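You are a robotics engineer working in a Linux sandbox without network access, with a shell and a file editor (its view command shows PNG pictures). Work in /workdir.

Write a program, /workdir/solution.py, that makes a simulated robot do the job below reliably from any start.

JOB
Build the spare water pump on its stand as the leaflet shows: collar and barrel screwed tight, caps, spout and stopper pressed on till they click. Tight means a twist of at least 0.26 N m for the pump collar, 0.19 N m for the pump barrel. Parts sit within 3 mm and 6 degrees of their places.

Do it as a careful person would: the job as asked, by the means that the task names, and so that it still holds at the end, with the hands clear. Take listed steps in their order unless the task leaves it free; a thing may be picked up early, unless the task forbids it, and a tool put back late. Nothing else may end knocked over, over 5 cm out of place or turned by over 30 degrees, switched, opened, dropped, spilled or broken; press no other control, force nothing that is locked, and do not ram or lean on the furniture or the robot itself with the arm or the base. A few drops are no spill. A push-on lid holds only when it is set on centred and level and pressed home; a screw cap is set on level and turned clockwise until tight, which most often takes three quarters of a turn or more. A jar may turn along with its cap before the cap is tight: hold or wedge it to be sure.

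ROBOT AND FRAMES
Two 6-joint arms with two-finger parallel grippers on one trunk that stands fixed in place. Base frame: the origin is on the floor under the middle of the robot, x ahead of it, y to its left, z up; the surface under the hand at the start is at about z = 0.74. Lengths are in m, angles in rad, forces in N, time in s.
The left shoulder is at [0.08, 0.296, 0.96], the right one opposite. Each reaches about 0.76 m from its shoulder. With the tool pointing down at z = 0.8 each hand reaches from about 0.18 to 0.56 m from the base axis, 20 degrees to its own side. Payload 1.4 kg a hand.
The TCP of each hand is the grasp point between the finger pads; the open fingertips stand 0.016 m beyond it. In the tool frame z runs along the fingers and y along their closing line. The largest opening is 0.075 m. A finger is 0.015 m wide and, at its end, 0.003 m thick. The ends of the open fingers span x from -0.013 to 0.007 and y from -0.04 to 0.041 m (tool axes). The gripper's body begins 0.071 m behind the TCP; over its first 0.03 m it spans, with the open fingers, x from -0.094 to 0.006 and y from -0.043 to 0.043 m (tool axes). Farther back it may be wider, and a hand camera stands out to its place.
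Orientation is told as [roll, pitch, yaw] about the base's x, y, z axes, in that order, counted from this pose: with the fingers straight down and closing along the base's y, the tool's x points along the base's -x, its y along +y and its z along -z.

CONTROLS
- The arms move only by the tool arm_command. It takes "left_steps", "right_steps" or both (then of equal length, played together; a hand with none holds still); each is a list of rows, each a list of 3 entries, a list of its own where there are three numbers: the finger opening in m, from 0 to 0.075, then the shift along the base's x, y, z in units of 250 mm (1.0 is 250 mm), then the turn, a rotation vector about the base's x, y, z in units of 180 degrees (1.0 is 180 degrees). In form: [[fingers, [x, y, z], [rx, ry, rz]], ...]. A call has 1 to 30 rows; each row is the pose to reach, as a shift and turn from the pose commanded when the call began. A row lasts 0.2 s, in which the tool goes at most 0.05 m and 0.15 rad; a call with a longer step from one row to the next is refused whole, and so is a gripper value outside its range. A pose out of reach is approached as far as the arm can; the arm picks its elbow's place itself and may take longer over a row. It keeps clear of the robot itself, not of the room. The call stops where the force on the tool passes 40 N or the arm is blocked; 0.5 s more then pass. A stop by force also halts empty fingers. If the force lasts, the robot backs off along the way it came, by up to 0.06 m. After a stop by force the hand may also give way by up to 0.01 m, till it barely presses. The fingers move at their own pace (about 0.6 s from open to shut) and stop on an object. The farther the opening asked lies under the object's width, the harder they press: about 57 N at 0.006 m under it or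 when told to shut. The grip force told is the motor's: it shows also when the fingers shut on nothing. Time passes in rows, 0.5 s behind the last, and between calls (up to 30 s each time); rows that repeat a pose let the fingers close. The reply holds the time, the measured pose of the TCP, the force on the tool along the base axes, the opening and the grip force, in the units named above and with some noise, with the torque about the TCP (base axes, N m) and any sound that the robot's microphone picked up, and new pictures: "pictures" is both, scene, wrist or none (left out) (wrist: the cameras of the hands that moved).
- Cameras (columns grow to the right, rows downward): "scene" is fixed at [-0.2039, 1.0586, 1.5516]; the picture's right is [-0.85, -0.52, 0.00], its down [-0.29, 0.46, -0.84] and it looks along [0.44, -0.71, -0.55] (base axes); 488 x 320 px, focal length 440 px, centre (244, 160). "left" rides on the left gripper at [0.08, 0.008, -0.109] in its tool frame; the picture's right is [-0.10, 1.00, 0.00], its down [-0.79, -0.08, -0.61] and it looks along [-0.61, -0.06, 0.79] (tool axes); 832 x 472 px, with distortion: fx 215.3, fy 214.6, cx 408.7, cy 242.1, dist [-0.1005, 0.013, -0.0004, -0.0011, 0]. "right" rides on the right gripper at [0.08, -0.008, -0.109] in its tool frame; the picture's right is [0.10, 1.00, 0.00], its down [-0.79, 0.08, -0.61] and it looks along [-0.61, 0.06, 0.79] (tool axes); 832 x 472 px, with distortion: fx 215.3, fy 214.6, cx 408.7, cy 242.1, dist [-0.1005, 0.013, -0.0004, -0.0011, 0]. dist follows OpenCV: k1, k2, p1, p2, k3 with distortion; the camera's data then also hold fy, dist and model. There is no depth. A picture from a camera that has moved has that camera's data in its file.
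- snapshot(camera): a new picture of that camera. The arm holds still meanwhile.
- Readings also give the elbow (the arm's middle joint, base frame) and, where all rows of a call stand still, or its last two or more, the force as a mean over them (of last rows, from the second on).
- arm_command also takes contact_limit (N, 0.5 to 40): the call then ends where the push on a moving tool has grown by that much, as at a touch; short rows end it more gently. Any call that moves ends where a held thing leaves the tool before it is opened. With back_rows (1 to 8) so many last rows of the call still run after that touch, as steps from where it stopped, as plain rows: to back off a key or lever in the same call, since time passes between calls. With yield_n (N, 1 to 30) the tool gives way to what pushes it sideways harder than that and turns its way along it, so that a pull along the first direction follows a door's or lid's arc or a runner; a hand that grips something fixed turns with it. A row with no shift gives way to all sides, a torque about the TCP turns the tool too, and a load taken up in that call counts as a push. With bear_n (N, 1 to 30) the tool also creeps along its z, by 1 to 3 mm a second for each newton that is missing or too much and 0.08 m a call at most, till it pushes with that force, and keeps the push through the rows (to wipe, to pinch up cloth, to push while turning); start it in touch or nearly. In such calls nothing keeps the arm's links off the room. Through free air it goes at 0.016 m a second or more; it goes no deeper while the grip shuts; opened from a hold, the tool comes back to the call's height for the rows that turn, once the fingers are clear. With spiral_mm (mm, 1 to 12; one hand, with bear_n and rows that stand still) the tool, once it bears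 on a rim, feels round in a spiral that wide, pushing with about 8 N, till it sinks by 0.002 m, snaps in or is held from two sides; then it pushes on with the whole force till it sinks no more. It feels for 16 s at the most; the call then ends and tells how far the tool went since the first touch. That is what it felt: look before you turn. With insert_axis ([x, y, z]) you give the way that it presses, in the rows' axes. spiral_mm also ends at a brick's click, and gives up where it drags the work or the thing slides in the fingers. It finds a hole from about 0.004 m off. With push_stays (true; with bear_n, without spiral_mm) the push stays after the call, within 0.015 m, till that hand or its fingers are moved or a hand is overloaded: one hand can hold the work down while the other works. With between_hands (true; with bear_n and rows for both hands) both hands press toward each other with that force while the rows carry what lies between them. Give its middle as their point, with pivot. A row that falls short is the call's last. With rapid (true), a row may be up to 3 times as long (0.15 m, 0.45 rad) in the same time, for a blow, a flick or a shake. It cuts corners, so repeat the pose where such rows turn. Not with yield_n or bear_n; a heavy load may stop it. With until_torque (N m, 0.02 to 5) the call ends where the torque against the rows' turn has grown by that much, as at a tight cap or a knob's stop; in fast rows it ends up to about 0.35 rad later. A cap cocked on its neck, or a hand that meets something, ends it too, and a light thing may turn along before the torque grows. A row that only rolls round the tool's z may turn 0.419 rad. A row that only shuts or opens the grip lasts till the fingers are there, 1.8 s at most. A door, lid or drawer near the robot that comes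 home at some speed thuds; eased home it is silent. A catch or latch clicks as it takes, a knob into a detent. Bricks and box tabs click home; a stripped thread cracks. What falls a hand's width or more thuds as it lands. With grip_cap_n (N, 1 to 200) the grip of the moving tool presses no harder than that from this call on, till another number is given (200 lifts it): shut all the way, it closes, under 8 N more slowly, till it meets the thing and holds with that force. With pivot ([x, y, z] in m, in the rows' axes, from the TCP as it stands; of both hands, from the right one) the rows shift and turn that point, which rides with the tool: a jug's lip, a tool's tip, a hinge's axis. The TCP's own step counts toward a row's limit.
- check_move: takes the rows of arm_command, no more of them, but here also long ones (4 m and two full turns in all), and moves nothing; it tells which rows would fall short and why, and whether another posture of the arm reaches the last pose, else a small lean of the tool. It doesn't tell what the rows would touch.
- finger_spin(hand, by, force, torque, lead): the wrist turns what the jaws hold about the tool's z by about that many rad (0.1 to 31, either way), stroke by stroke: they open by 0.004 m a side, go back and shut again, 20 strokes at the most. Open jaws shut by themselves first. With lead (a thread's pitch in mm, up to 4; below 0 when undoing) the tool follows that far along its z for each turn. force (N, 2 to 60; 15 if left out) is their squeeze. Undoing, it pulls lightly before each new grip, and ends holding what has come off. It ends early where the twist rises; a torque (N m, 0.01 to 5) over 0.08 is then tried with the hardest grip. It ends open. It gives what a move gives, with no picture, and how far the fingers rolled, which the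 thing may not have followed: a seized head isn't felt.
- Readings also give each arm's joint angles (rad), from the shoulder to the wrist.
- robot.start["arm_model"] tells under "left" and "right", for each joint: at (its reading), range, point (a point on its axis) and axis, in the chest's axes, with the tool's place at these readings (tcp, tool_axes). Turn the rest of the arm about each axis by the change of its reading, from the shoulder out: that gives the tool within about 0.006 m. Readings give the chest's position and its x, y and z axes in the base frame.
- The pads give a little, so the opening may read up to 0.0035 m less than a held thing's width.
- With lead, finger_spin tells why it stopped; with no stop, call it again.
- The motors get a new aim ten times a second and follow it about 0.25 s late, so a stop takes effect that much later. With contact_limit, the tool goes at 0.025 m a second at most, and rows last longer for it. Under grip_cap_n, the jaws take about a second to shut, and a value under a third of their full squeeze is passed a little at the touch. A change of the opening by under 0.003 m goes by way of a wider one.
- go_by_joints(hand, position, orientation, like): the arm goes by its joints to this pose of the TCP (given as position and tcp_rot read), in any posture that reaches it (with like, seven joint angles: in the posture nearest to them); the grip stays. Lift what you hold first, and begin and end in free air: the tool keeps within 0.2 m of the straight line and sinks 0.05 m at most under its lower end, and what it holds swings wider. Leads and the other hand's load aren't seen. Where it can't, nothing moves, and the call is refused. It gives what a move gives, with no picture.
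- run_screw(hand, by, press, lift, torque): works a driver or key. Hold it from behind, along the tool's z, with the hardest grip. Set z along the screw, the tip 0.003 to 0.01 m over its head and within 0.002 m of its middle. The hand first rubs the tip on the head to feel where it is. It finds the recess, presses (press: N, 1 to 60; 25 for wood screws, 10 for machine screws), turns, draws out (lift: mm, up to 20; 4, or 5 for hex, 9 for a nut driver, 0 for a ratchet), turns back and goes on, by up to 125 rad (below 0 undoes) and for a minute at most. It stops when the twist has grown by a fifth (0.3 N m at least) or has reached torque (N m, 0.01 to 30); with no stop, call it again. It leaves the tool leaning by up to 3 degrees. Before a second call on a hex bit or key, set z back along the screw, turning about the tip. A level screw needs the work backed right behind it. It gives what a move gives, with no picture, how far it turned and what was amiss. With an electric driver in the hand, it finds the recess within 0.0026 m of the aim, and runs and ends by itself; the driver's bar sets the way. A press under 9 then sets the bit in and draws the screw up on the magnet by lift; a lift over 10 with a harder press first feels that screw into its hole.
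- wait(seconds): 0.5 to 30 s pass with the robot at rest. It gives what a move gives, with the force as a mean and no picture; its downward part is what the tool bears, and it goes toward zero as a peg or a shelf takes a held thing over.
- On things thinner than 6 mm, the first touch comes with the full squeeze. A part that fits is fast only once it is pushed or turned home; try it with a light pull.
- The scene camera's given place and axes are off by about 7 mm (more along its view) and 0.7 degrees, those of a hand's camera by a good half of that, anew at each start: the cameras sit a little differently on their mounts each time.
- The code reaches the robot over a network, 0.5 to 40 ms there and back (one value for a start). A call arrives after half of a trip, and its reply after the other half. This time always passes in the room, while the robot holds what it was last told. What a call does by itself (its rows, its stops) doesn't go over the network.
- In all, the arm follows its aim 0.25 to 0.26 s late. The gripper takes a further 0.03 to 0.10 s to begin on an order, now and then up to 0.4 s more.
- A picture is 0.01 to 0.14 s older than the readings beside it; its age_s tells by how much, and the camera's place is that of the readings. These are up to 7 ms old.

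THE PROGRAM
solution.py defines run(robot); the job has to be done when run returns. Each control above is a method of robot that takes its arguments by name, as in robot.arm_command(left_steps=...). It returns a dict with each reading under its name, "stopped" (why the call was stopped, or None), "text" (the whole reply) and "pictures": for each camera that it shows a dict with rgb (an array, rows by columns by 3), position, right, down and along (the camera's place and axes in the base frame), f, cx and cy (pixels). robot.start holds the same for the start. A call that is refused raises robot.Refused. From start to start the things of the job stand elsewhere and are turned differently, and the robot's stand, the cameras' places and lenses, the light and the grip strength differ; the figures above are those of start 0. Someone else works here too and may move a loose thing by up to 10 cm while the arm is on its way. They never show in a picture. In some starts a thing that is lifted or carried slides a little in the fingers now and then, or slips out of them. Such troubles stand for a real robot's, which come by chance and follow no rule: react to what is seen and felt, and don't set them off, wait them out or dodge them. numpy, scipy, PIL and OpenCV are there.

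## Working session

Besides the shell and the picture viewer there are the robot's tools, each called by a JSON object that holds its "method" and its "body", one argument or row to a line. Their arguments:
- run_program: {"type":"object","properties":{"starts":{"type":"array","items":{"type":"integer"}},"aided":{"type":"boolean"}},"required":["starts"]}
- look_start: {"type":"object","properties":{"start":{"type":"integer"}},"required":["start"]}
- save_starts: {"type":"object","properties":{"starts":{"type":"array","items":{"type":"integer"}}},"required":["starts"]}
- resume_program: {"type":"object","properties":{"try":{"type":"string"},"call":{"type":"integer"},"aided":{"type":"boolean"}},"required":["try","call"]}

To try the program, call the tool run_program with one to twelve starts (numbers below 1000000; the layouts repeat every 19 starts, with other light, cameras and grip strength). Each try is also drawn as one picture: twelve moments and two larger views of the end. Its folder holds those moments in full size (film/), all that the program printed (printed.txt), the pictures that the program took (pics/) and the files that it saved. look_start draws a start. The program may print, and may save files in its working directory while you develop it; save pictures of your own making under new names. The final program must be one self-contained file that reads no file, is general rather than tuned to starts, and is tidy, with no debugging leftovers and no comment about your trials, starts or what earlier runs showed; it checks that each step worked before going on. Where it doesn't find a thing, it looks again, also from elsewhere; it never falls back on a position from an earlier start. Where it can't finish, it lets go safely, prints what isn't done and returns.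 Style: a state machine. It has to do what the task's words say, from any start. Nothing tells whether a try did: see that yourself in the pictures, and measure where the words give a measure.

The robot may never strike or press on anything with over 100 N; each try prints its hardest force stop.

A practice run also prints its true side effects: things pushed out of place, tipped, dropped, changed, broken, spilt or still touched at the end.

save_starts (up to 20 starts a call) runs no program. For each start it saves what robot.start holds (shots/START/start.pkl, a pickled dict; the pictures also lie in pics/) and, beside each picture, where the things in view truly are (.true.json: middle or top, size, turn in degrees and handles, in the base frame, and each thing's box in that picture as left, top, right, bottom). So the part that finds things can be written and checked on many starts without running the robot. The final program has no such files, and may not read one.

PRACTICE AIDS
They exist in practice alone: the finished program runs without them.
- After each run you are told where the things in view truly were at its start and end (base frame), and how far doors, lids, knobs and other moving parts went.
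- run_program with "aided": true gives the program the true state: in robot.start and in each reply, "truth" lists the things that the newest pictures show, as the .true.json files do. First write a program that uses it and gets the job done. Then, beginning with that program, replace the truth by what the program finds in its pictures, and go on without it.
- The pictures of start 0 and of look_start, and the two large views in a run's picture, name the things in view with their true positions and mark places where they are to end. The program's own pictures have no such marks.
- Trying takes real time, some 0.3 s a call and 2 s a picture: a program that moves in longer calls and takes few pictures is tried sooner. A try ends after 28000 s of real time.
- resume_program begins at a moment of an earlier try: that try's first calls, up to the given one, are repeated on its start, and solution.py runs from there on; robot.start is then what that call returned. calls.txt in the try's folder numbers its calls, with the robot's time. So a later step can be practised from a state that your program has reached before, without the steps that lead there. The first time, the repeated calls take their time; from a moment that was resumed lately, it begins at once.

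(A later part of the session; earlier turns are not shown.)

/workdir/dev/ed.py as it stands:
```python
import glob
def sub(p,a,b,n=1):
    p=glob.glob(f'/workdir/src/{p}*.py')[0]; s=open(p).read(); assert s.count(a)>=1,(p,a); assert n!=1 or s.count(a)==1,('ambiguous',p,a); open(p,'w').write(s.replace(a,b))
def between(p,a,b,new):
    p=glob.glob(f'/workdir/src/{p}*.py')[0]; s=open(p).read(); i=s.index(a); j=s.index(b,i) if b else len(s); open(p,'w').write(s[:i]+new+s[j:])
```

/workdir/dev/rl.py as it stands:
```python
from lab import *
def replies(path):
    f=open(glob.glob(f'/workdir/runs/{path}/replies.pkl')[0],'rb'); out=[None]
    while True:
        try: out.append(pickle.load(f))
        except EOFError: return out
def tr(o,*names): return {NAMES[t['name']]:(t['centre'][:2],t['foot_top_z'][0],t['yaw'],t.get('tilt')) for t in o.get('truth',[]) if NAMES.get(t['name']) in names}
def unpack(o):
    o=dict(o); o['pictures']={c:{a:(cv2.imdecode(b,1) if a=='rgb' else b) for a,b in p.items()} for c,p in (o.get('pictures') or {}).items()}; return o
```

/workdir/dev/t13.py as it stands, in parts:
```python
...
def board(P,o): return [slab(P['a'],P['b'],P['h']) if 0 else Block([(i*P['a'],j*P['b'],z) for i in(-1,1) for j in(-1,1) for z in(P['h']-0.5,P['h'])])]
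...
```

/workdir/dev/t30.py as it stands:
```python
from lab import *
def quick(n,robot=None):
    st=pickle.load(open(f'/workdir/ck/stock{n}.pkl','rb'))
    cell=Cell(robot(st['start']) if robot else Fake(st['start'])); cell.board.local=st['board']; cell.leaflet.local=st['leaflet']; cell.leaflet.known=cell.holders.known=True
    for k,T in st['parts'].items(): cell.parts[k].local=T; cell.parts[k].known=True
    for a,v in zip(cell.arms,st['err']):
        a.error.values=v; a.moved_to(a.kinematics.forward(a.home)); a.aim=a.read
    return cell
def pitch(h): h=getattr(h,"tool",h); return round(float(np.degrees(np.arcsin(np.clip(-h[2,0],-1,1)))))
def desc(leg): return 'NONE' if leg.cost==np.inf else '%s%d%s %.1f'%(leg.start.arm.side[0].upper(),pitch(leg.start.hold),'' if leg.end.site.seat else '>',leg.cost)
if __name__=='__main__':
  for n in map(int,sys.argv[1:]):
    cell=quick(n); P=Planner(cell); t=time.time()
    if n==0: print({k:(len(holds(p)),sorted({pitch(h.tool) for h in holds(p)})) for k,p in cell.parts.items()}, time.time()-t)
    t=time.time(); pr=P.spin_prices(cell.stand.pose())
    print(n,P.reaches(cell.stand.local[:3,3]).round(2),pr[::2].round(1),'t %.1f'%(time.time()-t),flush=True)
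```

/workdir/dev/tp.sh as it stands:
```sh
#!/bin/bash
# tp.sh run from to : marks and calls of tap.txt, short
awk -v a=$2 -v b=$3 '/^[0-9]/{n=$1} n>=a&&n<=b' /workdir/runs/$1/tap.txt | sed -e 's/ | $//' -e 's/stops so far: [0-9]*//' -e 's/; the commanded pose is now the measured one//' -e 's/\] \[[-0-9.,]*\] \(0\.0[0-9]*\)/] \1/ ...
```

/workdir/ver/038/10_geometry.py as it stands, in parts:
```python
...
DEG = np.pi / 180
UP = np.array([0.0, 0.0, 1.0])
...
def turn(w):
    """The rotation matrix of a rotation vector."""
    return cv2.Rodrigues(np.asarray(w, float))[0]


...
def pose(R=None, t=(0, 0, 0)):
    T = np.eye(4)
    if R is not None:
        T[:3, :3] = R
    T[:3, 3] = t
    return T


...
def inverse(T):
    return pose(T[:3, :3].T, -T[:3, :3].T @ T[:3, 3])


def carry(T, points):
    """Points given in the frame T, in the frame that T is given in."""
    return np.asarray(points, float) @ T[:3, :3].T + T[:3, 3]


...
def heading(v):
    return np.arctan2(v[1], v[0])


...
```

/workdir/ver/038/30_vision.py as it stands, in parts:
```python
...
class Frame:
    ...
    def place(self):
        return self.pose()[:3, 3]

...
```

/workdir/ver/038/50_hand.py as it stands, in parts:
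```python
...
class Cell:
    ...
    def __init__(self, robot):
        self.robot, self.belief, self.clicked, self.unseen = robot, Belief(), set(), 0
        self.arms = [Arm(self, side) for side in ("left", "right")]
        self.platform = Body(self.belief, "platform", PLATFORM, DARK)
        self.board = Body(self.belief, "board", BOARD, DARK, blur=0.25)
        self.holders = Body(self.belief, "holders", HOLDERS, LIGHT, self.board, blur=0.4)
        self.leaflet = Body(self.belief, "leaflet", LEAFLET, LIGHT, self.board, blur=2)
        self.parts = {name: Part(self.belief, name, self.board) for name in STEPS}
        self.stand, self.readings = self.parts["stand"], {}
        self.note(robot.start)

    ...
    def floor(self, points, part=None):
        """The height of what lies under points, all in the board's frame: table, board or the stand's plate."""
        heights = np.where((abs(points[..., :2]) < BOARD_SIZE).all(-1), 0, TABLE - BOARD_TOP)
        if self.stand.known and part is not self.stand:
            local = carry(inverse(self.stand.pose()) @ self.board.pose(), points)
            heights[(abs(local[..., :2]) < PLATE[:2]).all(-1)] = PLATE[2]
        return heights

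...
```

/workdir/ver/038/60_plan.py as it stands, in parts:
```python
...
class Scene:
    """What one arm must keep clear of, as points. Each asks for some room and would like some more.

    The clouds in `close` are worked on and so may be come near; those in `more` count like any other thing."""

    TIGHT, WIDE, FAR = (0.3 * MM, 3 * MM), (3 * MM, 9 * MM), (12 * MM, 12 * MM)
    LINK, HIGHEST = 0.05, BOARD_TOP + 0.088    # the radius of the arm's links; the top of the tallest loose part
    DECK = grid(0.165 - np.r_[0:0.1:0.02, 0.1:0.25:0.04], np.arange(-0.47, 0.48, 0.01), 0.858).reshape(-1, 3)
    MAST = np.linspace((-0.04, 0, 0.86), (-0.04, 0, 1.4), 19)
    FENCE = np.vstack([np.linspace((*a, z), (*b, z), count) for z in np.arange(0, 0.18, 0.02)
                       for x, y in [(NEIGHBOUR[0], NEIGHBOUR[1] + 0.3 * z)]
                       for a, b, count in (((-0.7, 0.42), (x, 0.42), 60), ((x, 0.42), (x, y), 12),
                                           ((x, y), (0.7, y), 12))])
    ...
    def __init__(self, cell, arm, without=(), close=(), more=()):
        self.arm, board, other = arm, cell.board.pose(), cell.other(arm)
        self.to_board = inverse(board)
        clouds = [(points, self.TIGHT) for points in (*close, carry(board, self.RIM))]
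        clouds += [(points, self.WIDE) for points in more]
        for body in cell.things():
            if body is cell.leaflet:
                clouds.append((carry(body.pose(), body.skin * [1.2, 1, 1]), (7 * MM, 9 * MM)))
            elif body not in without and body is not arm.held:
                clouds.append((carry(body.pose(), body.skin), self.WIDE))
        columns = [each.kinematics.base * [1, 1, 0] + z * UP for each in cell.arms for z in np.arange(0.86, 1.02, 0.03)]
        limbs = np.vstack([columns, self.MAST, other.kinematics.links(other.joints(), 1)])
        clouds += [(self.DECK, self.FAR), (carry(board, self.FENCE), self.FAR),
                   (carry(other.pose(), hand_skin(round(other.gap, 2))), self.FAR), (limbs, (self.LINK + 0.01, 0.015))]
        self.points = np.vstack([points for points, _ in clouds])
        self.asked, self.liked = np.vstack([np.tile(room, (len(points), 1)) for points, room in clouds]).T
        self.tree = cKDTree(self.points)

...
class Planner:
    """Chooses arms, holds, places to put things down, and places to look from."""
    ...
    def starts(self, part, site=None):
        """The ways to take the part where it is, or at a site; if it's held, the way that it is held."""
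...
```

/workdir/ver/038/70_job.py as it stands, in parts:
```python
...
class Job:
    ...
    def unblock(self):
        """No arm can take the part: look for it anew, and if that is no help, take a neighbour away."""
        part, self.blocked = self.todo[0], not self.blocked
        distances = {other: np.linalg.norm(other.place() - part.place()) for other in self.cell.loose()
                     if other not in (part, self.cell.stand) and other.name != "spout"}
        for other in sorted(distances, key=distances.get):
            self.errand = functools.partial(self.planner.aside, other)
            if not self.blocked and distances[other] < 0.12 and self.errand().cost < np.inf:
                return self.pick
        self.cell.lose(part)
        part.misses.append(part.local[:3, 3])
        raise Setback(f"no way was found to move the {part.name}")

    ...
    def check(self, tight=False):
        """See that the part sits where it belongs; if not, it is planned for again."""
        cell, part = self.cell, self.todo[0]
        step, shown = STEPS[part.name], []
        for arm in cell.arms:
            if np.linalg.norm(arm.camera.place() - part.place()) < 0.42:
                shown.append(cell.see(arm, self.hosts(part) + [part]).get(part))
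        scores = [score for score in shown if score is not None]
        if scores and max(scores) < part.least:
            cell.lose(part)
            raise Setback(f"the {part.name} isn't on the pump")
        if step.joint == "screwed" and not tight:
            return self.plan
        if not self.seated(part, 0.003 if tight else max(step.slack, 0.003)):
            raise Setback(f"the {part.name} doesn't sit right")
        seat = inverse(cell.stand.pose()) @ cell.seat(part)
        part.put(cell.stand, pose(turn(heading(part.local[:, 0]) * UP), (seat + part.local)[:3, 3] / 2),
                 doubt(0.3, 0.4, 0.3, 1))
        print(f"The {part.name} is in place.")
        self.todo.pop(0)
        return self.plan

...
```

```bash
cd /workdir; cp ver/037/solution.txt solution.py; wc -l solution.py; pgrep -af t89 | cut -c1-80; grep -c built /tmp/a.txt /tmp/b.txt; grep -h "UNBL\|Setback\|\*" /tmp/a.txt /tmp/b.txt | sed 's/ o[0-9]*\/[0-9]*//g' | cut -c1-420
```

```text
2512 solution.py
/tmp/a.txt:39
/tmp/b.txt:37
1014 seal:L0/18(0.2) >0.0 colla*27:L0/18(5.6) >3.9 tube:L52/8(1.7) >0.5 pin:L0/18(0.2) >0.1 valve:L12/18(0.1) >0.0 sprin:L12/18(0.1) >0.0 bello:R24/18(0.4) >0.0 plung:R-27/8(2.8) >0.3 barre:L12/18(0.2) >0.2 push :R36/18(1.4) >0.0 spout:L-27/18(1.6) >0.2 stopp:R44/18(0.8) >0.1 The pump is built. | strokes [6, 6] calls 216 rows 2182 pics 98 t 65
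1030 seal:L-15/18(0.7) >0.4 colla*30:L0/12(5.6) >2.6 tube:L12/18(0.1) >0.6 pin:L0/18(0.1) >0.0 valve:L0/18(0.1) >0.0 sprin:L12/18(0.1) >0.0 bello:R24/18(0.4) >0.0 plung:R24/18(0.4) >0.0 barre:L12/18(0.2) >0.0 push :R-15/18(0.9) >0.3 spout:L12/18(0.7) >0.0 stopp:R44/18(0.8) >0.2 The pump is built. | strokes [6, 6] calls 214 rows 2173 pics 98 t 42
   UNBLOCK push cap at [ 0.646 -0.128  0.74 ] board [ 0.281  0.281 -0.009] reach [0.725 0.611] stand [0.338 0.077 0.749] starts 0 alone 0 near [('leaflet', 50), ('stopper', 135), ('holders', 252)]
   UNBLOCK push cap at [ 0.646 -0.128  0.74 ] board [ 0.281  0.281 -0.009] reach [0.725 0.611] stand [0.338 0.077 0.749] starts 0 alone 0 near [('leaflet', 50), ('stopper', 135), ('holders', 252)]
   UNBLOCK push cap at [ 0.646 -0.128  0.74 ] board [ 0.281  0.281 -0.009] reach [0.725 0.611] stand [0.338 0.077 0.749] starts 0 alone 0 near [('leaflet', 50), ('stopper', 135), ('holders', 252)]
   UNBLOCK push cap at [ 0.646 -0.128  0.74 ] board [ 0.281  0.281 -0.009] reach [0.725 0.611] stand [0.338 0.077 0.749] starts 0 alone 0 near [('leaflet', 50), ('stopper', 135), ('holders', 252)]
   UNBLOCK push cap at [ 0.646 -0.128  0.74 ] board [ 0.281  0.281 -0.009] reach [0.725 0.611] stand [0.338 0.077 0.749] starts 0 alone 0 near [('leaflet', 50), ('stopper', 135), ('holders', 252)]
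1040 seal:L0/8(0.5) >0.0 colla:L0/18(0.1) >1.7 tube:L12/18(0.1) >0.6 pin:L0/18(0.1) >0.0 valve:L0/18(0.1) >0.0 sprin:L0/18(0.1) >0.0 bello:L12/18(0.1) >0.0 plung:R12/18(0.1) >0.1 barre:R24/18(0.4) >0.0 Setback: no way was found to move the push cap. Setback: no way was found to move the push cap. Setback: no way was found to move the push cap. Setback: no way was found to move the push cap. Setback: no way was found 
   UNBLOCK push cap at [ 0.605 -0.34   0.74 ] board [ 0.429  0.257 -0.009] reach [0.841 0.547] stand [0.403 0.073 0.749] starts 0 alone 0 near [('leaflet', 170), ('holders', 276), ('spout', 289)]
   UNBLOCK push cap at [ 0.605 -0.34   0.74 ] board [ 0.429  0.257 -0.009] reach [0.841 0.547] stand [0.403 0.073 0.749] starts 0 alone 0 near [('leaflet', 170), ('holders', 276), ('spout', 289)]
   UNBLOCK push cap at [ 0.605 -0.34   0.74 ] board [ 0.429  0.257 -0.009] reach [0.841 0.547] stand [0.403 0.073 0.749] starts 0 alone 0 near [('leaflet', 170), ('holders', 276), ('spout', 289)]
   UNBLOCK push cap at [ 0.605 -0.34   0.74 ] board [ 0.429  0.257 -0.009] reach [0.841 0.547] stand [0.403 0.073 0.749] starts 0 alone 0 near [('leaflet', 170), ('holders', 276), ('spout', 289)]
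   UNBLOCK push cap at [ 0.605 -0.34   0.74 ] board [ 0.429  0.257 -0.009] reach [0.841 0.547] stand [0.403 0.073 0.749] starts 0 alone 0 near [('leaflet', 170), ('holders', 276), ('spout', 289)]
1046 seal:L0/18(0.1) >0.0 colla:L0/18(0.2) >1.6 tube:L12/18(0.1) >0.6 pin:L24/18(0.7) >0.8 valve:L12/18(0.2) >0.0 sprin:L12/18(0.1) >0.0 bello:R24/8(0.9) >0.0 plung:L12/18(0.2) >0.0 barre:L24/18(0.4) >0.0 Setback: no way was found to move the push cap. Setback: no way was found to move the push cap. Setback: no way was found to move the push cap. Setback: no way was found to move the push cap. Setback: no way was fou
1060 seal:L0/18(0.1) >0.0 colla*27:L0/18(5.2) >1.2 tube:L12/18(0.1) >0.6 pin:L0/18(0.1) >0.0 valve:L0/18(0.1) >0.0 sprin:L0/18(0.1) >0.0 bello:L0/18(0.1) >0.1 plung:L0/18(0.3) >0.1 barre:L24/18(0.5) >0.0 push :L12/18(0.2) >0.0 spout:L12/18(0.7) >0.1 stopp:L0/18(0.2) >1.5 The pump is built. | strokes [6, 6] calls 216 rows 2182 pics 98 t 50
   UNBLOCK spring at [0.678 0.321 0.74 ] board [-0.175  0.245 -0.009] reach [0.619 0.876] stand [0.37  0.043 0.749] starts 0 alone 0 near [('leaflet', 50), ('push cap', 179), ('holders', 191)]
   UNBLOCK spring at [0.678 0.321 0.74 ] board [-0.175  0.245 -0.009] reach [0.619 0.876] stand [0.37  0.043 0.749] starts 0 alone 0 near [('leaflet', 50), ('push cap', 179), ('holders', 191)]
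   UNBLOCK spring at [0.678 0.321 0.74 ] board [-0.175  0.245 -0.009] reach [0.619 0.876] stand [0.37  0.043 0.749] starts 0 alone 0 near [('leaflet', 50), ('push cap', 179), ('holders', 191)]
   UNBLOCK spring at [0.678 0.321 0.74 ] board [-0.175  0.245 -0.009] reach [0.619 0.876] stand [0.37  0.043 0.749] starts 0 alone 0 near [('leaflet', 50), ('push cap', 179), ('holders', 191)]
   UNBLOCK spring at [0.678 0.321 0.74 ] board [-0.175  0.245 -0.009] reach [0.619 0.876] stand [0.37  0.043 0.749] starts 0 alone 0 near [('leaflet', 50), ('push cap', 179), ('holders', 191)]
1064 valve:L0/18(0.1) v push :L0/18(0.1) v SLIDE135 stand:L12/18(0.1) seal:L0/18(0.1) >0.0 colla:L0/18(0.1) >1.8 tube:L12/18(0.1) >0.6 pin:L0/18(0.1) >0.0 valve:R12/18(0.1) >0.0 Setback: no way was found to move the spring. Setback: no way was found to move the spring. Setback: no way was found to move the spring. Setback: no way was found to move the spring. Setback: no way was found to move the spring. Not done: sp
1017 seal:L0/18(0.1) >0.0 colla*30:L0/18(5.6) >0.8 tube:L12/18(0.1) >0.6 pin:L0/18(0.1) >0.0 valve:L-27/18(0.9) >0.1 sprin:L12/18(0.1) >0.0 bello:L12/18(0.1) >0.0 plung:R0/18(0.2) >0.1 barre:R12/18(0.1) >0.0 push :L12/18(0.2) >0.0 spout:R12/18(0.6) >0.0 stopp:R0/18(0.1) >1.6 The pump is built. | strokes [6, 6] calls 216 rows 2181 pics 98 t 34
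   UNBLOCK push cap at [ 0.656 -0.32   0.74 ] board [ 0.38   0.264 -0.009] reach [0.86  0.596] stand [ 0.374 -0.063  0.749] starts 0 alone 0 near [('leaflet', 48), ('stopper', 98), ('holders', 266)]
   UNBLOCK push cap at [ 0.656 -0.32   0.74 ] board [ 0.38   0.264 -0.009] reach [0.86  0.596] stand [ 0.374 -0.063  0.749] starts 0 alone 0 near [('leaflet', 48), ('stopper', 98), ('holders', 266)]
   UNBLOCK push cap at [ 0.656 -0.32   0.74 ] board [ 0.38   0.264 -0.009] reach [0.86  0.596] stand [ 0.374 -0.063  0.749] starts 0 alone 0 near [('leaflet', 48), ('stopper', 98), ('holders', 266)]
   UNBLOCK push cap at [ 0.656 -0.32   0.74 ] board [ 0.38   0.264 -0.009] reach [0.86  0.596] stand [ 0.374 -0.063  0.749] starts 0 alone 0 near [('leaflet', 48), ('stopper', 98), ('holders', 266)]
   UNBLOCK push cap at [ 0.656 -0.32   0.74 ] board [ 0.38   0.264 -0.009] reach [0.86  0.596] stand [ 0.374 -0.063  0.749] starts 0 alone 0 near [('leaflet', 48), ('stopper', 98), ('holders', 266)]
1049 SLIDE146 stand:L12/18(0.1) seal:R0/18(0.2) >0.0 colla:L12/18(0.2) >1.4 tube:L24/18(0.4) >0.5 pin:L0/18(0.1) >0.3 valve:L12/18(0.2) >0.0 sprin:L12/18(0.1) >0.1 bello:R12/18(0.1) >0.0 plung:R12/18(0.1) >0.0 barre:R12/18(0.2) >0.2 Setback: no way was found to move the push cap. Setback: no way was found to move the push cap. Setback: no way was found to move the push cap. Setback: no way was found to move the push 
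   UNBLOCK push cap at [ 0.682 -0.213  0.74 ] board [ 0.208  0.252 -0.009] reach [0.806 0.628] stand [0.37  0.042 0.749] starts 0 alone 0 near [('leaflet', 48), ('stopper', 117), ('holders', 222)]
   UNBLOCK push cap at [ 0.682 -0.213  0.74 ] board [ 0.208  0.252 -0.009] reach [0.806 0.628] stand [0.37  0.042 0.749] starts 0 alone 0 near [('leaflet', 48), ('stopper', 117), ('holders', 222)]
   UNBLOCK push cap at [ 0.682 -0.213  0.74 ] board [ 0.208  0.252 -0.009] reach [0.806 0.628] stand [0.37  0.042 0.749] starts 0 alone 0 near [('leaflet', 48), ('stopper', 117), ('holders', 222)]
   UNBLOCK push cap at [ 0.682 -0.213  0.74 ] board [ 0.208  0.252 -0.009] reach [0.806 0.628] stand [0.37  0.042 0.749] starts 0 alone 0 near [('leaflet', 48), ('stopper', 117), ('holders', 222)]
   UNBLOCK push cap at [ 0.682 -0.213  0.74 ] board [ 0.208  0.252 -0.009] reach [0.806 0.628] stand [0.37  0.042 0.749] starts 0 alone 0 near [('leaflet', 48), ('stopper', 117), ('holders', 222)]
1059 SLIDE123 stand:L24/18(0.4) seal:L0/18(0.1) >0.0 colla:L12/12(0.4) >3.4 tube:L12/18(0.1) >0.6 pin:L0/18(0.2) >0.0 valve:R12/18(0.1) >0.0 sprin:L12/18(0.1) >0.0 bello:R12/18(0.2) >0.0 plung:R12/18(0.1) >0.0 barre:R24/18(0.4) >0.0 Setback: no way was found to move the push cap. Setback: no way was found to move the push cap. Setback: no way was found to move the push cap. Setback: no way was found to move the push 
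   UNBLOCK valve cap at [0.616 0.35  0.74 ] board [-0.291  0.229 -0.009] reach [0.558 0.855] stand [ 0.329 -0.003  0.749] starts 0 alone 0 near [('leaflet', 45), ('holders', 118), ('stopper', 316)]
   UNBLOCK valve cap at [0.616 0.35  0.74 ] board [-0.291  0.229 -0.009] reach [0.558 0.855] stand [ 0.329 -0.003  0.749] starts 0 alone 0 near [('leaflet', 45), ('holders', 118), ('stopper', 316)]
   UNBLOCK valve cap at [0.616 0.35  0.74 ] board [-0.291  0.229 -0.009] reach [0.558 0.855] stand [ 0.329 -0.003  0.749] starts 0 alone 0 near [('leaflet', 45), ('holders', 118), ('stopper', 316)]
   UNBLOCK valve cap at [0.616 0.35  0.74 ] board [-0.291  0.229 -0.009] reach [0.558 0.855] stand [ 0.329 -0.003  0.749] starts 0 alone 0 near [('leaflet', 45), ('holders', 118), ('stopper', 316)]
   UNBLOCK valve cap at [0.616 0.35  0.74 ] board [-0.291  0.229 -0.009] reach [0.558 0.855] stand [ 0.329 -0.003  0.749] starts 0 alone 0 near [('leaflet', 45), ('holders', 118), ('stopper', 316)]
1065 sprin:R0/18(0.1) v SLIDE132 stand:L12/18(0.1) seal:L0/18(0.1) >0.0 colla:L0/18(0.1) >0.9 tube:L12/18(0.1) >0.6 pin:L0/18(0.1) >0.0 Setback: no way was found to move the valve cap. Setback: no way was found to move the valve cap. Setback: no way was found to move the valve cap. Setback: no way was found to move the valve cap. Setback: no way was found to move the valve cap. Not done: valve cap, spring, bellows, p
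   UNBLOCK push cap at [ 0.211 -0.105  0.749] board [ 0.256 -0.118  0.   ] reach [0.432 0.247] stand [0.392 0.13  0.749] starts 0 alone 5 near [('holders', 21), ('spout', 23), ('stopper', 73)]
   UNBLOCK push cap at [ 0.211 -0.105  0.749] board [ 0.256 -0.118  0.   ] reach [0.432 0.247] stand [0.392 0.13  0.749] starts 0 alone 5 near [('holders', 21), ('spout', 23), ('stopper', 73)]
   UNBLOCK push cap at [ 0.211 -0.105  0.749] board [ 0.256 -0.118  0.   ] reach [0.432 0.247] stand [0.392 0.13  0.749] starts 0 alone 5 near [('holders', 21), ('spout', 23), ('stopper', 153)]
   UNBLOCK push cap at [ 0.211 -0.105  0.749] board [ 0.256 -0.118  0.   ] reach [0.432 0.247] stand [0.392 0.13  0.749] starts 0 alone 5 near [('holders', 21), ('spout', 23), ('stopper', 153)]
   UNBLOCK push cap at [ 0.211 -0.105  0.749] board [ 0.256 -0.118  0.   ] reach [0.432 0.247] stand [0.392 0.13  0.749] starts 0 alone 5 near [('holders', 21), ('spout', 23), ('stopper', 153)]
1081 seal:L0/18(0.2) >0.0 colla:L0/18(0.1) >2.3 tube:L12/18(0.1) >0.6 pin:L0/18(0.1) >0.0 valve:L0/18(0.1) >0.1 sprin:L12/18(0.2) >0.0 bello:L12/18(0.3) >0.0 plung:L24/18(0.4) >0.0 barre:L-15/18(0.7) >0.3 Setback: no way was found to move the push cap. stopp:R0/18(0.1) v Setback: no way was found to move the push cap. Setback: no way was found to move the push cap. Setback: no way was found to move the push cap. Not 
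```

```bash
cd /workdir; dev/tp.sh 038_start114 58 70; echo ......; dev/tp.sh 038_start114 92 116; echo ...... 119; dev/tp.sh 038_start119 48 58
```

```text
## see l finge 0.90 spout 0.48 colla 0.60 
59 left_=27 [0.2949,0.4632,1.0231] [1.9,1.1,0.5] 0.0658
## STATE pick collar
## take colla*27:R24 open 18 cost 0.1
60 right=20 [0.4651,-0.1496,0.8379] [-4.0,-1.2,-0.2] 0.0453
## see r finge 0.66 spout 0.85 barre 0.84 colla 0.77 holde 0.30 stand 0.64 push  0.56 
62 right=13 [0.465,-0.153,0.8328] [2.1,1.1,-0.6] 0.0453
## settle (-1.1,0.3,-1.9) lag (0.5,-0.1,0.9)
## see r finge 0.64 spout 0.85 barre 0.75 colla 0.80 holde 0.32 stand 0.64 push  0.53 
64 right=13 [0.4654,-0.1534,0.8334] [2.9,0.4,0.1] 0.0453
## settle (-0.4,-0.4,-1.4) lag (0.7,0.0,1.4)
65 right=21 [0.4657,-0.1532,0.7847] [0.8,0.4,0.0] 0.0453
## settle (-0.1,-0.5,-0.1) lag (0.7,0.2,1.5)
66 right=3 grip_=50 [0.4655,-0.1528,0.7847] [2.0,-0.2,0.0] 0.024
## PRINT gap -3.3
67 right=11 [0.4666,-0.1526,0.818] [-0.1,-1.3,0.0] 0.0003 | stopped in row 9 (right hand): the held thing left the tool
## PRINT Setback: the collar slipped out of the fingers.
## STATE recover collar
68 right=1 [0.4668,-0.1529,0.818] [-1.9,-0.8,-0.5] 0.0003
69 right=3 [0.4673,-0.1527,0.8177] [1.9,1.3,-0.4] 0.0142
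70 right=5 [0.4647,-0.1542,0.8285] [-0.4,0.1,-0.3] 0.0142
## STATE search collar
......
## see r finge 0.75 spout 0.56 barre 0.69 colla 0.65 holde 0.33 push  0.45 plung 0.59 
93 right=13 [0.3998,-0.1672,0.8352] [-0.3,-0.1,0.2] 0.0493
## settle (-0.1,0.5,-2.2) lag (0.7,-0.0,2.6)
94 right=21 [0.3996,-0.1666,0.7884] [1.0,0.3,-0.5] 0.0493
95 right=13 [0.4014,-0.1673,0.7886] [0.7,-0.1,-1.1] 0.0493
96 right=13 [0.3992,-0.1672,0.7877] [1.0,-0.5,-0.1] 0.0493
## settle (-1.0,0.7,0.2) lag (0.7,-0.7,1.9)
97 right=3 grip_=50 [0.3987,-0.1672,0.7879] [0.4,-0.5,-0.7] 0.0273
## PRINT gap -3.3
98 right=11 [0.3975,-0.1675,0.8316] [0.9,-0.6,-1.0] 0.0273
## see r finge 0.81 spout 0.61 colla 0.54 push  0.44 holde 0.29 plung 0.36 stand 0.39  inhand(17.3,-33.2,19.3) p53.9
## STATE fit collar
100 right=21 [0.4162,0.1727,0.895] [-1.6,-3.5,-0.3] 0.0273
## see r finge 0.91 seal 0.76 stand 0.58 colla 0.54  seat(0.6,-0.6,43.3) t0.5 inhand(17.6,-33.1,18.9) p54.2
102 left_=14 [0.4815,0.2755,0.9054] [-0.2,0.6,1.6] 0.0303
## see l finge 0.97 holde 0.09 seal 0.82 stand 0.48 colla 0.62 barre 0.73 plung 0.58  seat(1.5,-0.4,42.7) t0.5 inhand(17.4,-33.1,19.2) p54.1
104 right=16 [0.4137,0.1726,0.8689] [-0.2,-0.7,0.4] 0.0273
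105 right=13 [0.4139,0.1732,0.8695] [0.7,0.0,0.3] 0.0273
## settle (-0.9,-0.9,-2.1) lag (1.5,0.3,4.3)
## see l finge 0.97 holde 0.12 stand 0.45 colla 0.47 barre 0.68 plung 0.55 spout 0.30  seat(-0.5,-0.9,16.7) t0.5 inhand(17.4,-33.1,19.2) p54.1
## see r finge 0.80 stand 0.50 colla 0.57  seat(-1.0,0.3,16.9) t0.3 inhand(17.4,-33.2,19.3) p54.0
108 right=13 [0.4131,0.1726,0.8687] [-0.9,-2.3,-0.5] 0.0273
109 right=13 [0.4144,0.1736,0.8707] [0.1,0.3,-0.6] 0.0273
110 right=13 [0.4141,0.1726,0.87] [-0.9,0.2,-0.6] 0.0273
## settle (-0.5,-0.9,-1.9) lag (2.5,0.9,7.7)
111 right=9 [0.4163,0.1759,0.8697] [-0.3,0.1,1.4] 0.0273
## glide  seat(2.0,2.6,17.1) t1.2 inhand(17.4,-33.2,19.3) p54.0
112 right=29 [0.4153,0.174,0.8696] [-1.5,-2.0,-0.2] 0.0273
## rock  seat(0.9,0.6,16.8) t0.5 inhand(17.4,-33.2,19.3) p54.0
113 right=29 [0.4158,0.1739,0.8695] [-2.5,-4.5,0.0] 0.0273
## rock  seat(1.3,0.5,16.7) t0.5 inhand(17.4,-33.2,19.3) p54.0
114 right=29 [0.4181,0.1743,0.8693] [-1.7,-3.3,-1.1] 0.0273
## rock  seat(3.8,0.7,16.8) t1.0 inhand(17.4,-33.2,19.3) p54.0
115 right=29 [0.4164,0.1742,0.8701] [-0.3,-0.6,-0.1] 0.0273
## rock  seat(1.9,0.8,17.3) t0.7 inhand(17.4,-33.2,19.3) p54.0
## PRINT Setback: the collar doesn't go in.
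## STATE recover collar
116 right=1 [0.417,0.1743,0.871] [-1.6,-1.1,-0.9] 0.0273
...... 119
48 right=29 [0.2896,-0.4584,1.0152] [-0.1,-0.8,-0.8] 0.0297
## STATE pick collar
## take colla*47:L24 open 18 cost 0.1
49 left_=11 [0.4173,0.3873,0.8473] [-0.6,1.1,1.8] 0.0652
## see l finge 0.77 holde 0.43 stand 0.53 colla 0.86 push  0.61 seal 0.74 bello 0.61 
51 left_=13 [0.4152,0.3837,0.8412] [0.3,-0.4,0.0] 0.0652
## settle (0.5,-0.5,2.2) lag (0.5,-0.9,0.9)
52 left_=21 [0.4131,0.3838,0.7883] [1.2,0.4,-1.1] 0.0652
53 left_=13 [0.4127,0.3837,0.7889] [-0.3,-0.7,-0.7] 0.0652
54 left_=13 [0.416,0.3846,0.7903] [0.0,-0.4,0.1] 0.0652
55 left_=13 [0.4129,0.384,0.7891] [0.3,0.9,0.4] 0.0652
## settle (-1.2,-0.6,-0.2) lag (1.2,-0.3,1.2)
56 left_=3 grip_=50 [0.4129,0.3841,0.7892] [1.1,1.0,0.1] 0.0
## PRINT Setback: the fingers didn't close on the collar.
## STATE recover collar
57 left_=1 [0.4129,0.3841,0.7892] [1.1,0.5,-0.7] 0.0
58 left_=3 [0.4118,0.3836,0.789] [0.7,0.8,-0.5] 0.014
```

```bash
cd /workdir/dev; cat > t90.py <<'E'
from t30 import *
cell=quick(15); P=Planner(cell); arm=cell.arms[0]
cell.leaflet.known=False
print('board',cell.board.pose()[:3,3])
for name in ('seal','tube','pin','valve cap','spring','bellows','plunger','barrel','push cap','stopper'):
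    for k,p in cell.parts.items(): p.known=k in('stand',name)
    p=cell.parts[name]; out=[]
    for ang in (10,):
      last=None
      for r in np.arange(0.54,0.70,0.01):
        W=arm.kinematics.base*[1,1,0]+r*turn(ang*DEG*UP)[:,0]+0.749*UP
        L=carry(inverse(cell.board.pose()),W); L[2]=cell.floor(L[None])[0]
        p.local=pose(t=L); st=P.starts(p); b=min(st,key=cost,default=None)
        out.append('-' if b is None else '%d'%pitch(b.hold))
    print(name.ljust(10),' '.join(o.rjust(3) for o in out),flush=True)
print(' '*10,' '.join('%3d'%round(100*r) for r in np.arange(0.54,0.70,0.01)))
E
python t90.py; grep -n "def skin" -B2 -A12 ../src/10_geometry.py | head -60
```

```text
board [0.4315 0.1479 0.7489]
seal        24  24  24  24  36  36  36  36  36  44  44  44  44   -   -   -
tube        24  24  24  36  36  36  36  36  44  44  44  52  52  52  52  65
pin         24  24  24  24  36  36  36  36  36  44  44  44  44   -   -   -
valve cap   24  24  24  24  36  36  36  36  36  44  44  44  44   -   -   -
spring      24  24  24  24  36  36  36  36  36  44  44  44  52  52  52  52
bellows     24  24  24  24  36  36  36  36  36  44  44  44  52  52  52  52
plunger     24  24  24  24  36  36  36  36  36  44  44  44  52  52  52  52
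barrel      24  24  24  36  36  36  36  36  36  44  44  44  52  52  52  52
push cap    24  24  24  24  36  36  36  36  36  44  44  44  44   -   -   -
stopper     24  24  24  24  36  36  36  36  36  44  44  44  44  52  52  52
            54  55  56  57  58  59  60  61  62  63  64  65  66  67  68  69
128-                                       for h in (z.min(), z.max())])
129-
130:    def skin(self, step):
131-        """Points all over the surface that doesn't face the axis."""
132-        rings = np.vstack([corner + np.linspace(0, 1, int(np.linalg.norm(side) / step) + 2)[:, None] * side
133-                           for corner, side, normal in zip(self.corners, self.sides, self.normals) if normal[0] > -0.5])
134-        return carry(self.place, [(r * np.cos(a), r * np.sin(a), z) for r, z in np.unique(rings.round(6), axis=0)
135-                                  for a in np.linspace(0, 2 * np.pi, 4 * int(1.6 * r / step + 2), endpoint=False)])
136-
137-    def contour(self, eye, step):
138-        """Points, tangents and outward directions of the edges seen from eye, unhidden or not."""
139-        eye = carry(inverse(self.place), eye)
140-        reach, bearing = np.hypot(eye[0], eye[1]) + 1e-9, heading(eye)
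141-        found = [np.zeros((0, 7))]
142-        for i, (r, z) in enumerate(self.corners):
--
199-            self.edges = [edge for edge in self.edges if np.ptp(self.hull[edge[0], 2]) or self.hull[edge[0][0], 2] > 0]
200-
201:    def skin(self, step):
202-        """Points all over the surface."""
203-        points = []
204-        for triangle in self.triangles:
205-            lengths = np.linalg.norm(triangle - np.roll(triangle, 1, 0), axis=1)
206-            a, b, c = np.roll(triangle, 2 - lengths.argmax(), 0)
207-            u, v = np.meshgrid(*[np.linspace(0, 1, int(np.linalg.norm(end - a) / step / self.spacing) + 2)
208-                                 for end in (b, c)])
209-            points.append(a + u[u + v < 1.001, None] * (b - a) + v[u + v < 1.001, None] * (c - a))
210-        return np.unique(np.vstack(points).round(3), axis=0)
211-
212-    def contour(self, eye, step):
213-        """Points, tangents and outward directions of the outline seen from eye."""
```

```bash
cd /workdir/dev; ls ../shots | tr '\n' ' '; ls ../ck | head -50 | tr '\n' ' '; cat ../shots/0/pics/*scene*.true.json | python -c "
import json,sys
d=json.load(sys.stdin)
for t in (d if isinstance(d,list) else d.get('things',d)): 
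    if 'leaf' in t['name'] or 'board' in t['name']: print(t)
"; grep -n "def leaflet_guess" -A28 ../src/35_search.py; cat t71.py | head -40
```

```text
0 1 10 11 12 13 14 15 16 17 18 19 2 20 21 22 23 24 25 26 27 28 29 3 30 31 32 33 34 35 36 37 4 5 6 7 8 9 c2.pkl c3.pkl c4.pkl c5.pkl c6.pkl c7.pkl collar.pkl looks_033_start20.pkl looks_033_start23.pkl looks_033_start24.pkl looks_033_start26.pkl looks_033_start27.pkl looks_033_start28.pkl looks_033_start30.pkl looks_033_start32.pkl looks_033_start33.pkl looks_033_start35.pkl looks_033_start36.pkl looks_033_start37.pkl looks_034_start39.pkl looks_034_start40.pkl looks_034_start41.pkl looks_034_start42.pkl looks_034_start47.pkl looks_034_start50.pkl looks_034_start51.pkl looks_034_start52.pkl looks_035_start55.pkl looks_035_start56.pkl looks_036_start66.pkl moves.pkl stock0.pkl stock1.pkl stock10.pkl stock11.pkl stock12.pkl stock13.pkl stock14.pkl stock15.pkl stock16.pkl stock17.pkl stock18.pkl stock2.pkl stock3.pkl stock4.pkl stock5.pkl stock6.pkl stock7.pkl stock8.pkl stock9.pkl {'name': 'pump board', 'centre': [0.342, 0.099, 0.759], 'size': [0.82, 0.32, 0.039], 'yaw': -90.0, 'tilt': 0, 'foot_top_z': [0.74, 0.779], 'box': [124, 119, 339, 295]}
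{'name': 'pump leaflet', 'centre': [0.665, 0.138, 0.873], 'size': [0.42, 0.193, 0.265], 'yaw': -90.0, 'tilt': 0, 'foot_top_z': [0.74, 1.005], 'box': [94, 65, 222, 203]}
96:def leaflet_guess(leaflet, sightings):
97-    """Where a bright sheet of the leaflet's width rises from the table, in the board's frame."""
98-    votes = sum(s.map(leaflet, -4 * MM) for s in sightings) / (sum(s.seen for s in sightings) + 0.5)
99-    points = Sighting.BENCH[::2, ::2] + (TABLE - BOARD_TOP) * UP
100-    foot = best_place((votes * (Sighting.BENCH[..., 1] > BOARD_SIZE[1]))[::2, ::2], points,
101-                      lambda x, y: (abs(y) < 0.035) * (abs(x) < 0.26) * np.where((abs(x) < 0.21) & (y > -MM), 1, -1),
102-                      np.arange(-21, 22, 3) * DEG)
103-    return foot @ shift(y=91 * MM)
104-
105-
106-Find = namedtuple("Find", "score place part")
107-
108-
109-def merit(option):
110-    return option.score
111-
112-
113-class Finder:
114-    """Looks for parts in kept views: first by their colour, then by their outline in each resting pose."""
115-
116-    WORKPLACE = (Sighting.BENCH[..., :2] < NEIGHBOUR).any(2)
117-
118-    def __init__(self, cell, sightings):
119-        self.cell, self.sightings = cell, sightings
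120-
121-    def spots(self, part, height):
122-        """Places on the bench where something has about the part's colour and size."""
123-        size = np.clip(np.ptp(part.core[:, 0]) / 0.01, 1.2, 5)
124-        votes = np.zeros(self.WORKPLACE.shape)
from replay import *
def show(run,name,lo,hi):
    R=replies(run); n=0; T={}
    for l in open(f'/workdir/runs/{run}/tap.txt'):
        if l[0].isdigit():
            n=int(l.split()[0]); f=[w for w in l.split('|')[0].split() if w.startswith('[')]
            for t in R[n][2].get('truth',[]): T[NAMES.get(t['name'])]=t; T['n',NAMES.get(t['name'])]=n
            if f: fz=f[1]
        elif lo<=n<=hi and l.split()[1] in('see','glide','rock','PRINT','take'):
            TP=true_poses([T[k] for k in(name,'collar')]); d=1000*(TP[name]-TP['collar']@SOCKETS[name])[:3,3]; d[2]=1000*(TP[name][2,3]-0.749-STEPS[name].seat)
            w=l[3:].strip(); s=re.search(r'seat\S* t\S*',w); sc=re.search(r'colla (\S*)',w); sp=re.search(name[:5]+r' (\S*)',w); ih=re.search(r'inhand.*',w)
            print(n,w[:5],*([sc and sc[1],sp and sp[1],ih and ih[0][6:]] if w[:3]=='see' else [fz]),s[0][4:] if s else w[5:60],'| %.0f,%.0f,%.0f t%d'%(*d,T[name]['tilt']) if n-T['n',name]<2 else '')
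if __name__=='__main__': show(sys.argv[1],sys.argv[2],int(sys.argv[3]),int(sys.argv[4]))
```

```bash
cd /workdir/dev; cat > t91.py <<'E'
from rl import *
import json
truth={}
for n in range(38):
    for f in glob.glob(f'/workdir/shots/{n}/pics/*.true.json'):
        d=json.load(open(f))
        for t in (d if isinstance(d,list) else d.get('things',d)):
            if t['name']=='pump leaflet': truth[n%19]=t
for n in range(19):
    st=pickle.load(open(f'/workdir/ck/stock{n}.pkl','rb')); L=st['board']@st['leaflet']
    if n in truth:
        t=truth[n]; T=pose(turn(t['yaw']*DEG*UP),[*t['centre'][:2],0.74]); D=inverse(T)@L
        print(n,(1000*D[:2,3]).round(0),'%.1f'%(heading(D[:,0])/DEG),t['size'])
    else: print(n,'no truth')
E
python t91.py; ls -la ../ck/stock0.pkl; grep -ln "stock{" *.py
```

```text
0 [10.  9.] -0.4 [0.42, 0.193, 0.265]
1 [ 11. -15.] -0.4 [0.42, 0.193, 0.265]
2 [-54. -14.] 0.5 [0.42, 0.193, 0.265]
3 no truth
4 [ 3. -2.] -0.2 [0.42, 0.193, 0.265]
5 [ 7. -8.] -0.1 [0.42, 0.193, 0.265]
6 no truth
7 no truth
8 [ -2. -14.] 0.3 [0.42, 0.193, 0.265]
9 no truth
10 [ 5. -4.] -1.4 [0.42, 0.193, 0.265]
11 [-1.  1.] -0.2 [0.42, 0.193, 0.265]
12 no truth
13 [ 7. -3.] 0.1 [0.42, 0.193, 0.265]
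14 no truth
15 no truth
16 no truth
17 no truth
18 [-9.  3.] -0.2 [0.42, 0.193, 0.265]
-rw-r--r-- 1 agent agent 9927 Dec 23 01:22 ../ck/stock0.pkl
mk.py
t30.py
t82.py
t89.py
t91.py
```

View /workdir/start0/pics/000_scene.png

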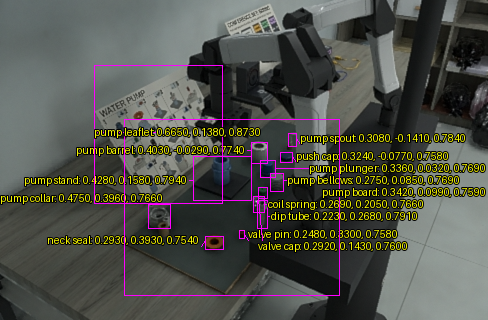

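```bash
cd /workdir/dev; cat > e39.py <<'E'
from ed import *
sub('60','''    The clouds in `close` are worked on and so may be come near; those in `more` count like any other thing."""''',
'''    The clouds in `close` are worked on and so may be come near; those in `more` count like any other thing.
    Large things, whose edges are known less well, get extra room unless the work is cramped."""''')
sub('60','''        clouds += [(points, self.WIDE) for points in more]
''','''        clouds += [(points, self.WIDE) for points in more]
        broader, berth = (1.05, self.WIDE) if cell.cramped else (1.2, self.FAR)
''')
sub('60','body.skin * [1.2, 1, 1]','body.skin * [broader, 1, 1]')
sub('60','[(self.DECK, self.FAR), (carry(board, self.FENCE), self.FAR),','[(self.DECK, berth), (carry(board, self.FENCE), berth),')
sub('50','''        self.stand, self.readings = self.parts["stand"], {}
''','''        self.stand, self.readings, self.cramped = self.parts["stand"], {}, False
''')
sub('70','''        """No arm can take the part: look for it anew, and if that is no help, take a neighbour away."""
        part, self.blocked = self.todo[0], not self.blocked
''','''        """No arm can take the part: look for it anew and ask for less room; if that is no help, move a neighbour."""
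        part, self.blocked, self.cell.cramped = self.todo[0], not self.blocked, True
''')
sub('70','''        print(f"The {part.name} is in place.")
''','''        print(f"The {part.name} is in place.")
        cell.cramped = False
''')
E
python e39.py; grep -c built /tmp/a.txt /tmp/b.txt; BAD=$(grep -h "Setback" /tmp/a.txt /tmp/b.txt | cut -d' ' -f1 | tr '\n' ' '); echo $BAD; FAST=1 python t89.py $BAD | sed 's/ o[0-9]*\/[0-9]*//g' | uniq | cut -c1-480
```

```text
/tmp/a.txt:40
/tmp/b.txt:40
1040 1046 1064 1084 1088 1049 1059 1065 1081
Still running in the background as job /tmp/bash_jobs.1000/61ef6899e3b2 (pid 12991).
```

```bash
cat /tmp/bash_jobs.1000/61ef6899e3b2/stdout /tmp/bash_jobs.1000/61ef6899e3b2/stderr; grep -c built /tmp/a.txt /tmp/b.txt;  grep -h "Setback" /tmp/a.txt /tmp/b.txt | cut -d' ' -f1 | tr '\n' ' '
```

```text
/tmp/a.txt:40
/tmp/b.txt:40
1040 1046 1064 1084 1088 1049 1059 1065 1081
   UNBLOCK push cap at [ 0.646 -0.128  0.74 ] board [ 0.281  0.281 -0.009] reach [0.725 0.611] stand [0.338 0.077 0.749] starts 0 alone 0 near [('leaflet', 50), ('stopper', 135), ('holders', 252)]
1040 seal:L0/8(0.5) >0.0 colla:L0/18(0.1) >1.7 tube:L12/18(0.1) >0.6 pin:L0/18(0.1) >0.0 valve:L0/18(0.1) >0.0 sprin:L0/18(0.1) >0.0 bello:L12/18(0.1) >0.0 plung:R12/18(0.1) >0.1 barre:R24/18(0.4) >0.0 Setback: no way was found to move the push cap. push :R44/18(1.7) >0.0 spout:L12/18(0.7) >0.1 stopp:R44/18(0.8) >0.1 The pump is built. | strokes [6, 6] calls 215 rows 2171 pics 100 t 79
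   UNBLOCK push cap at [ 0.605 -0.34   0.74 ] board [ 0.429  0.257 -0.009] reach [0.841 0.547] stand [0.403 0.073 0.749] starts 0 alone 0 near [('leaflet', 170), ('holders', 276), ('spout', 289)]
1046 seal:L0/18(0.1) >0.0 colla:L0/18(0.2) >1.6 tube:L12/18(0.1) >0.6 pin:L24/18(0.7) >0.8 valve:L12/18(0.2) >0.0 sprin:L12/18(0.1) >0.0 bello:R24/8(0.9) >0.0 plung:L12/18(0.2) >0.0 barre:L24/18(0.4) >0.0 Setback: no way was found to move the push cap. push :R44/18(1.8) >0.0 spout:R24/18(0.9) >0.0 stopp:L52/18(1.0) >0.3 The pump is built. | strokes [6, 6] calls 216 rows 2181 pics 98 t 75
   UNBLOCK spring at [0.678 0.321 0.74 ] board [-0.175  0.245 -0.009] reach [0.619 0.876] stand [0.37  0.043 0.749] starts 0 alone 0 near [('leaflet', 50), ('push cap', 179), ('holders', 191)]
1064 valve:L0/18(0.1) v push :L0/18(0.1) v SLIDE135 stand:L12/18(0.1) seal:L0/18(0.1) >0.0 colla:L0/18(0.1) >1.8 tube:L12/18(0.1) >0.6 pin:L0/18(0.1) >0.0 valve:R12/18(0.1) >0.0 Setback: no way was found to move the spring. sprin:L44/18(0.8) >0.0 bello:R12/18(0.2) >0.0 plung:L12/18(0.1) >0.0 barre:R24/18(0.4) >0.0 push :L12/18(0.2) >0.0 spout:L36/18(0.7) >0.0 stopp:R44/18(0.8) >0.2 The pump is built. | strokes [6, 6] calls 241 rows 2412 pics 108 t 91
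   UNBLOCK push cap at [ 0.206 -0.234  0.749] board [ 0.234 -0.128  0.   ] reach [0.553 0.16 ] stand [ 0.365 -0.045  0.749] starts 0 alone 1 near [('holders', 29), ('spout', 31), ('stand', 136)]
   UNBLOCK push cap at [ 0.206 -0.234  0.749] board [ 0.234 -0.128  0.   ] reach [0.553 0.16 ] stand [ 0.365 -0.045  0.749] starts 0 alone 2 near [('holders', 29), ('spout', 31), ('stand', 136)]
1084 SLIDE56 stand:R12/18(0.1) seal:R-15/18(0.7) >0.4 colla:L0/12(0.3) >1.3 tube:L24/18(0.4) >0.5 pin:L0/18(0.1) >0.3 valve:R0/18(0.1) >0.0 sprin:L12/18(0.4) >0.0 bello:R12/18(0.1) >0.0 plung:R12/18(0.1) >0.0 barre:R0/18(0.2) >0.8 Setback: no way was found to move the push cap. Setback: no way was found to move the push cap. Setback: no way was found to move the push cap. Setback: no way was found to move the push cap. Setback: no way was found to move the push cap. Not done:
   UNBLOCK tube at [0.601 0.513 0.74 ] board [-0.363  0.28  -0.009] reach [0.581 0.976] stand [0.351 0.156 0.749] starts 0 alone 0 near [('leaflet', 41), ('spring', 42), ('holders', 166)]
1088 seal:L0/18(0.1) >0.0 colla:L-27/12(1.2) >2.8 Setback: no way was found to move the tube. tube:L52/18(1.0) >0.5 pin:L-15/18(0.7) >0.2 valve:L0/18(0.1) >0.0 sprin:L24/18(0.4) >0.0 bello:L-15/18(1.4) >0.1 plung:R36/18(0.6) >0.0 barre:L12/18(0.2) >0.0 push :R36/18(1.3) >0.0 spout:L12/18(0.7) >0.1 stopp:L-15/18(0.8) >0.4 The pump is built. | strokes [6, 6] calls 215 rows 2174 pics 100 t 84
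   UNBLOCK push cap at [ 0.656 -0.32   0.74 ] board [ 0.38   0.264 -0.009] reach [0.86  0.596] stand [ 0.374 -0.063  0.749] starts 0 alone 0 near [('leaflet', 48), ('stopper', 98), ('holders', 266)]
1049 SLIDE146 stand:L12/18(0.1) seal:R0/18(0.2) >0.0 colla:L12/18(0.2) >1.4 tube:L24/18(0.4) >0.5 pin:L0/18(0.1) >0.3 valve:L12/18(0.2) >0.0 sprin:L12/18(0.1) >0.1 bello:R12/18(0.1) >0.0 plung:R12/18(0.1) >0.0 barre:R12/18(0.2) >0.2 Setback: no way was found to move the push cap. push :R44/18(1.7) >0.0 spout:R36/18(0.6) >0.3 stopp:R0/18(0.2) >1.7 The pump is built. | strokes [6, 6] calls 225 rows 2262 pics 100 t 64
   UNBLOCK push cap at [ 0.682 -0.213  0.74 ] board [ 0.208  0.252 -0.009] reach [0.806 0.628] stand [0.37  0.042 0.749] starts 0 alone 0 near [('leaflet', 48), ('stopper', 117), ('holders', 222)]
1059 SLIDE123 stand:L24/18(0.4) seal:L0/18(0.1) >0.0 colla:L12/12(0.4) >3.4 tube:L12/18(0.1) >0.6 pin:L0/18(0.2) >0.0 valve:R12/18(0.1) >0.0 sprin:L12/18(0.1) >0.0 bello:R12/18(0.2) >0.0 plung:R12/18(0.1) >0.0 barre:R24/18(0.4) >0.0 Setback: no way was found to move the push cap. push :R44/18(2.2) >0.0 spout:R36/18(0.6) >0.0 stopp:R24/18(0.4) v stopp:L52/18(1.0) >0.4 The pump is built. | strokes [6, 6] calls 234 rows 2338 pics 104 t 154
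   UNBLOCK valve cap at [0.616 0.35  0.74 ] board [-0.291  0.229 -0.009] reach [0.558 0.855] stand [ 0.329 -0.003  0.749] starts 0 alone 0 near [('leaflet', 45), ('holders', 118), ('stopper', 316)]
1065 sprin:R0/18(0.1) v SLIDE132 stand:L12/18(0.1) seal:L0/18(0.1) >0.0 colla:L0/18(0.1) >0.9 tube:L12/18(0.1) >0.6 pin:L0/18(0.1) >0.0 Setback: no way was found to move the valve cap. valve:L36/18(0.7) >0.0 sprin:R12/18(0.1) >0.0 bello:R12/18(0.1) >0.0 plung:R12/18(0.2) >0.0 barre:R12/18(0.1) >0.2 push :R12/18(0.2) >0.0 spout:R36/18(0.6) >0.0 stopp:L0/18(0.1) >1.6 The pump is built. | strokes [6, 6] calls 233 rows 2341 pics 104 t 88
   UNBLOCK push cap at [ 0.211 -0.105  0.749] board [ 0.256 -0.118  0.   ] reach [0.432 0.247] stand [0.392 0.13  0.749] starts 0 alone 5 near [('holders', 21), ('spout', 23), ('stopper', 73)]
1081 seal:L0/18(0.2) >0.0 colla:L0/18(0.1) >2.3 tube:L12/18(0.1) >0.6 pin:L0/18(0.1) >0.0 valve:L0/18(0.1) >0.1 sprin:L12/18(0.2) >0.0 bello:L12/18(0.3) >0.0 plung:L24/18(0.4) >0.0 barre:L-15/18(0.7) >0.3 Setback: no way was found to move the push cap. push :L0/18(3.4) >0.4 spout:L12/18(0.7) >0.0 stopp:R44/18(0.9) >0.4 The pump is built. | strokes [6, 6] calls 214 rows 2171 pics 98 t 82
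/tmp/a.txt:50
/tmp/b.txt:50
1040 1046 1064 1084 1088 1098 1049 1059 1065 1081 
```

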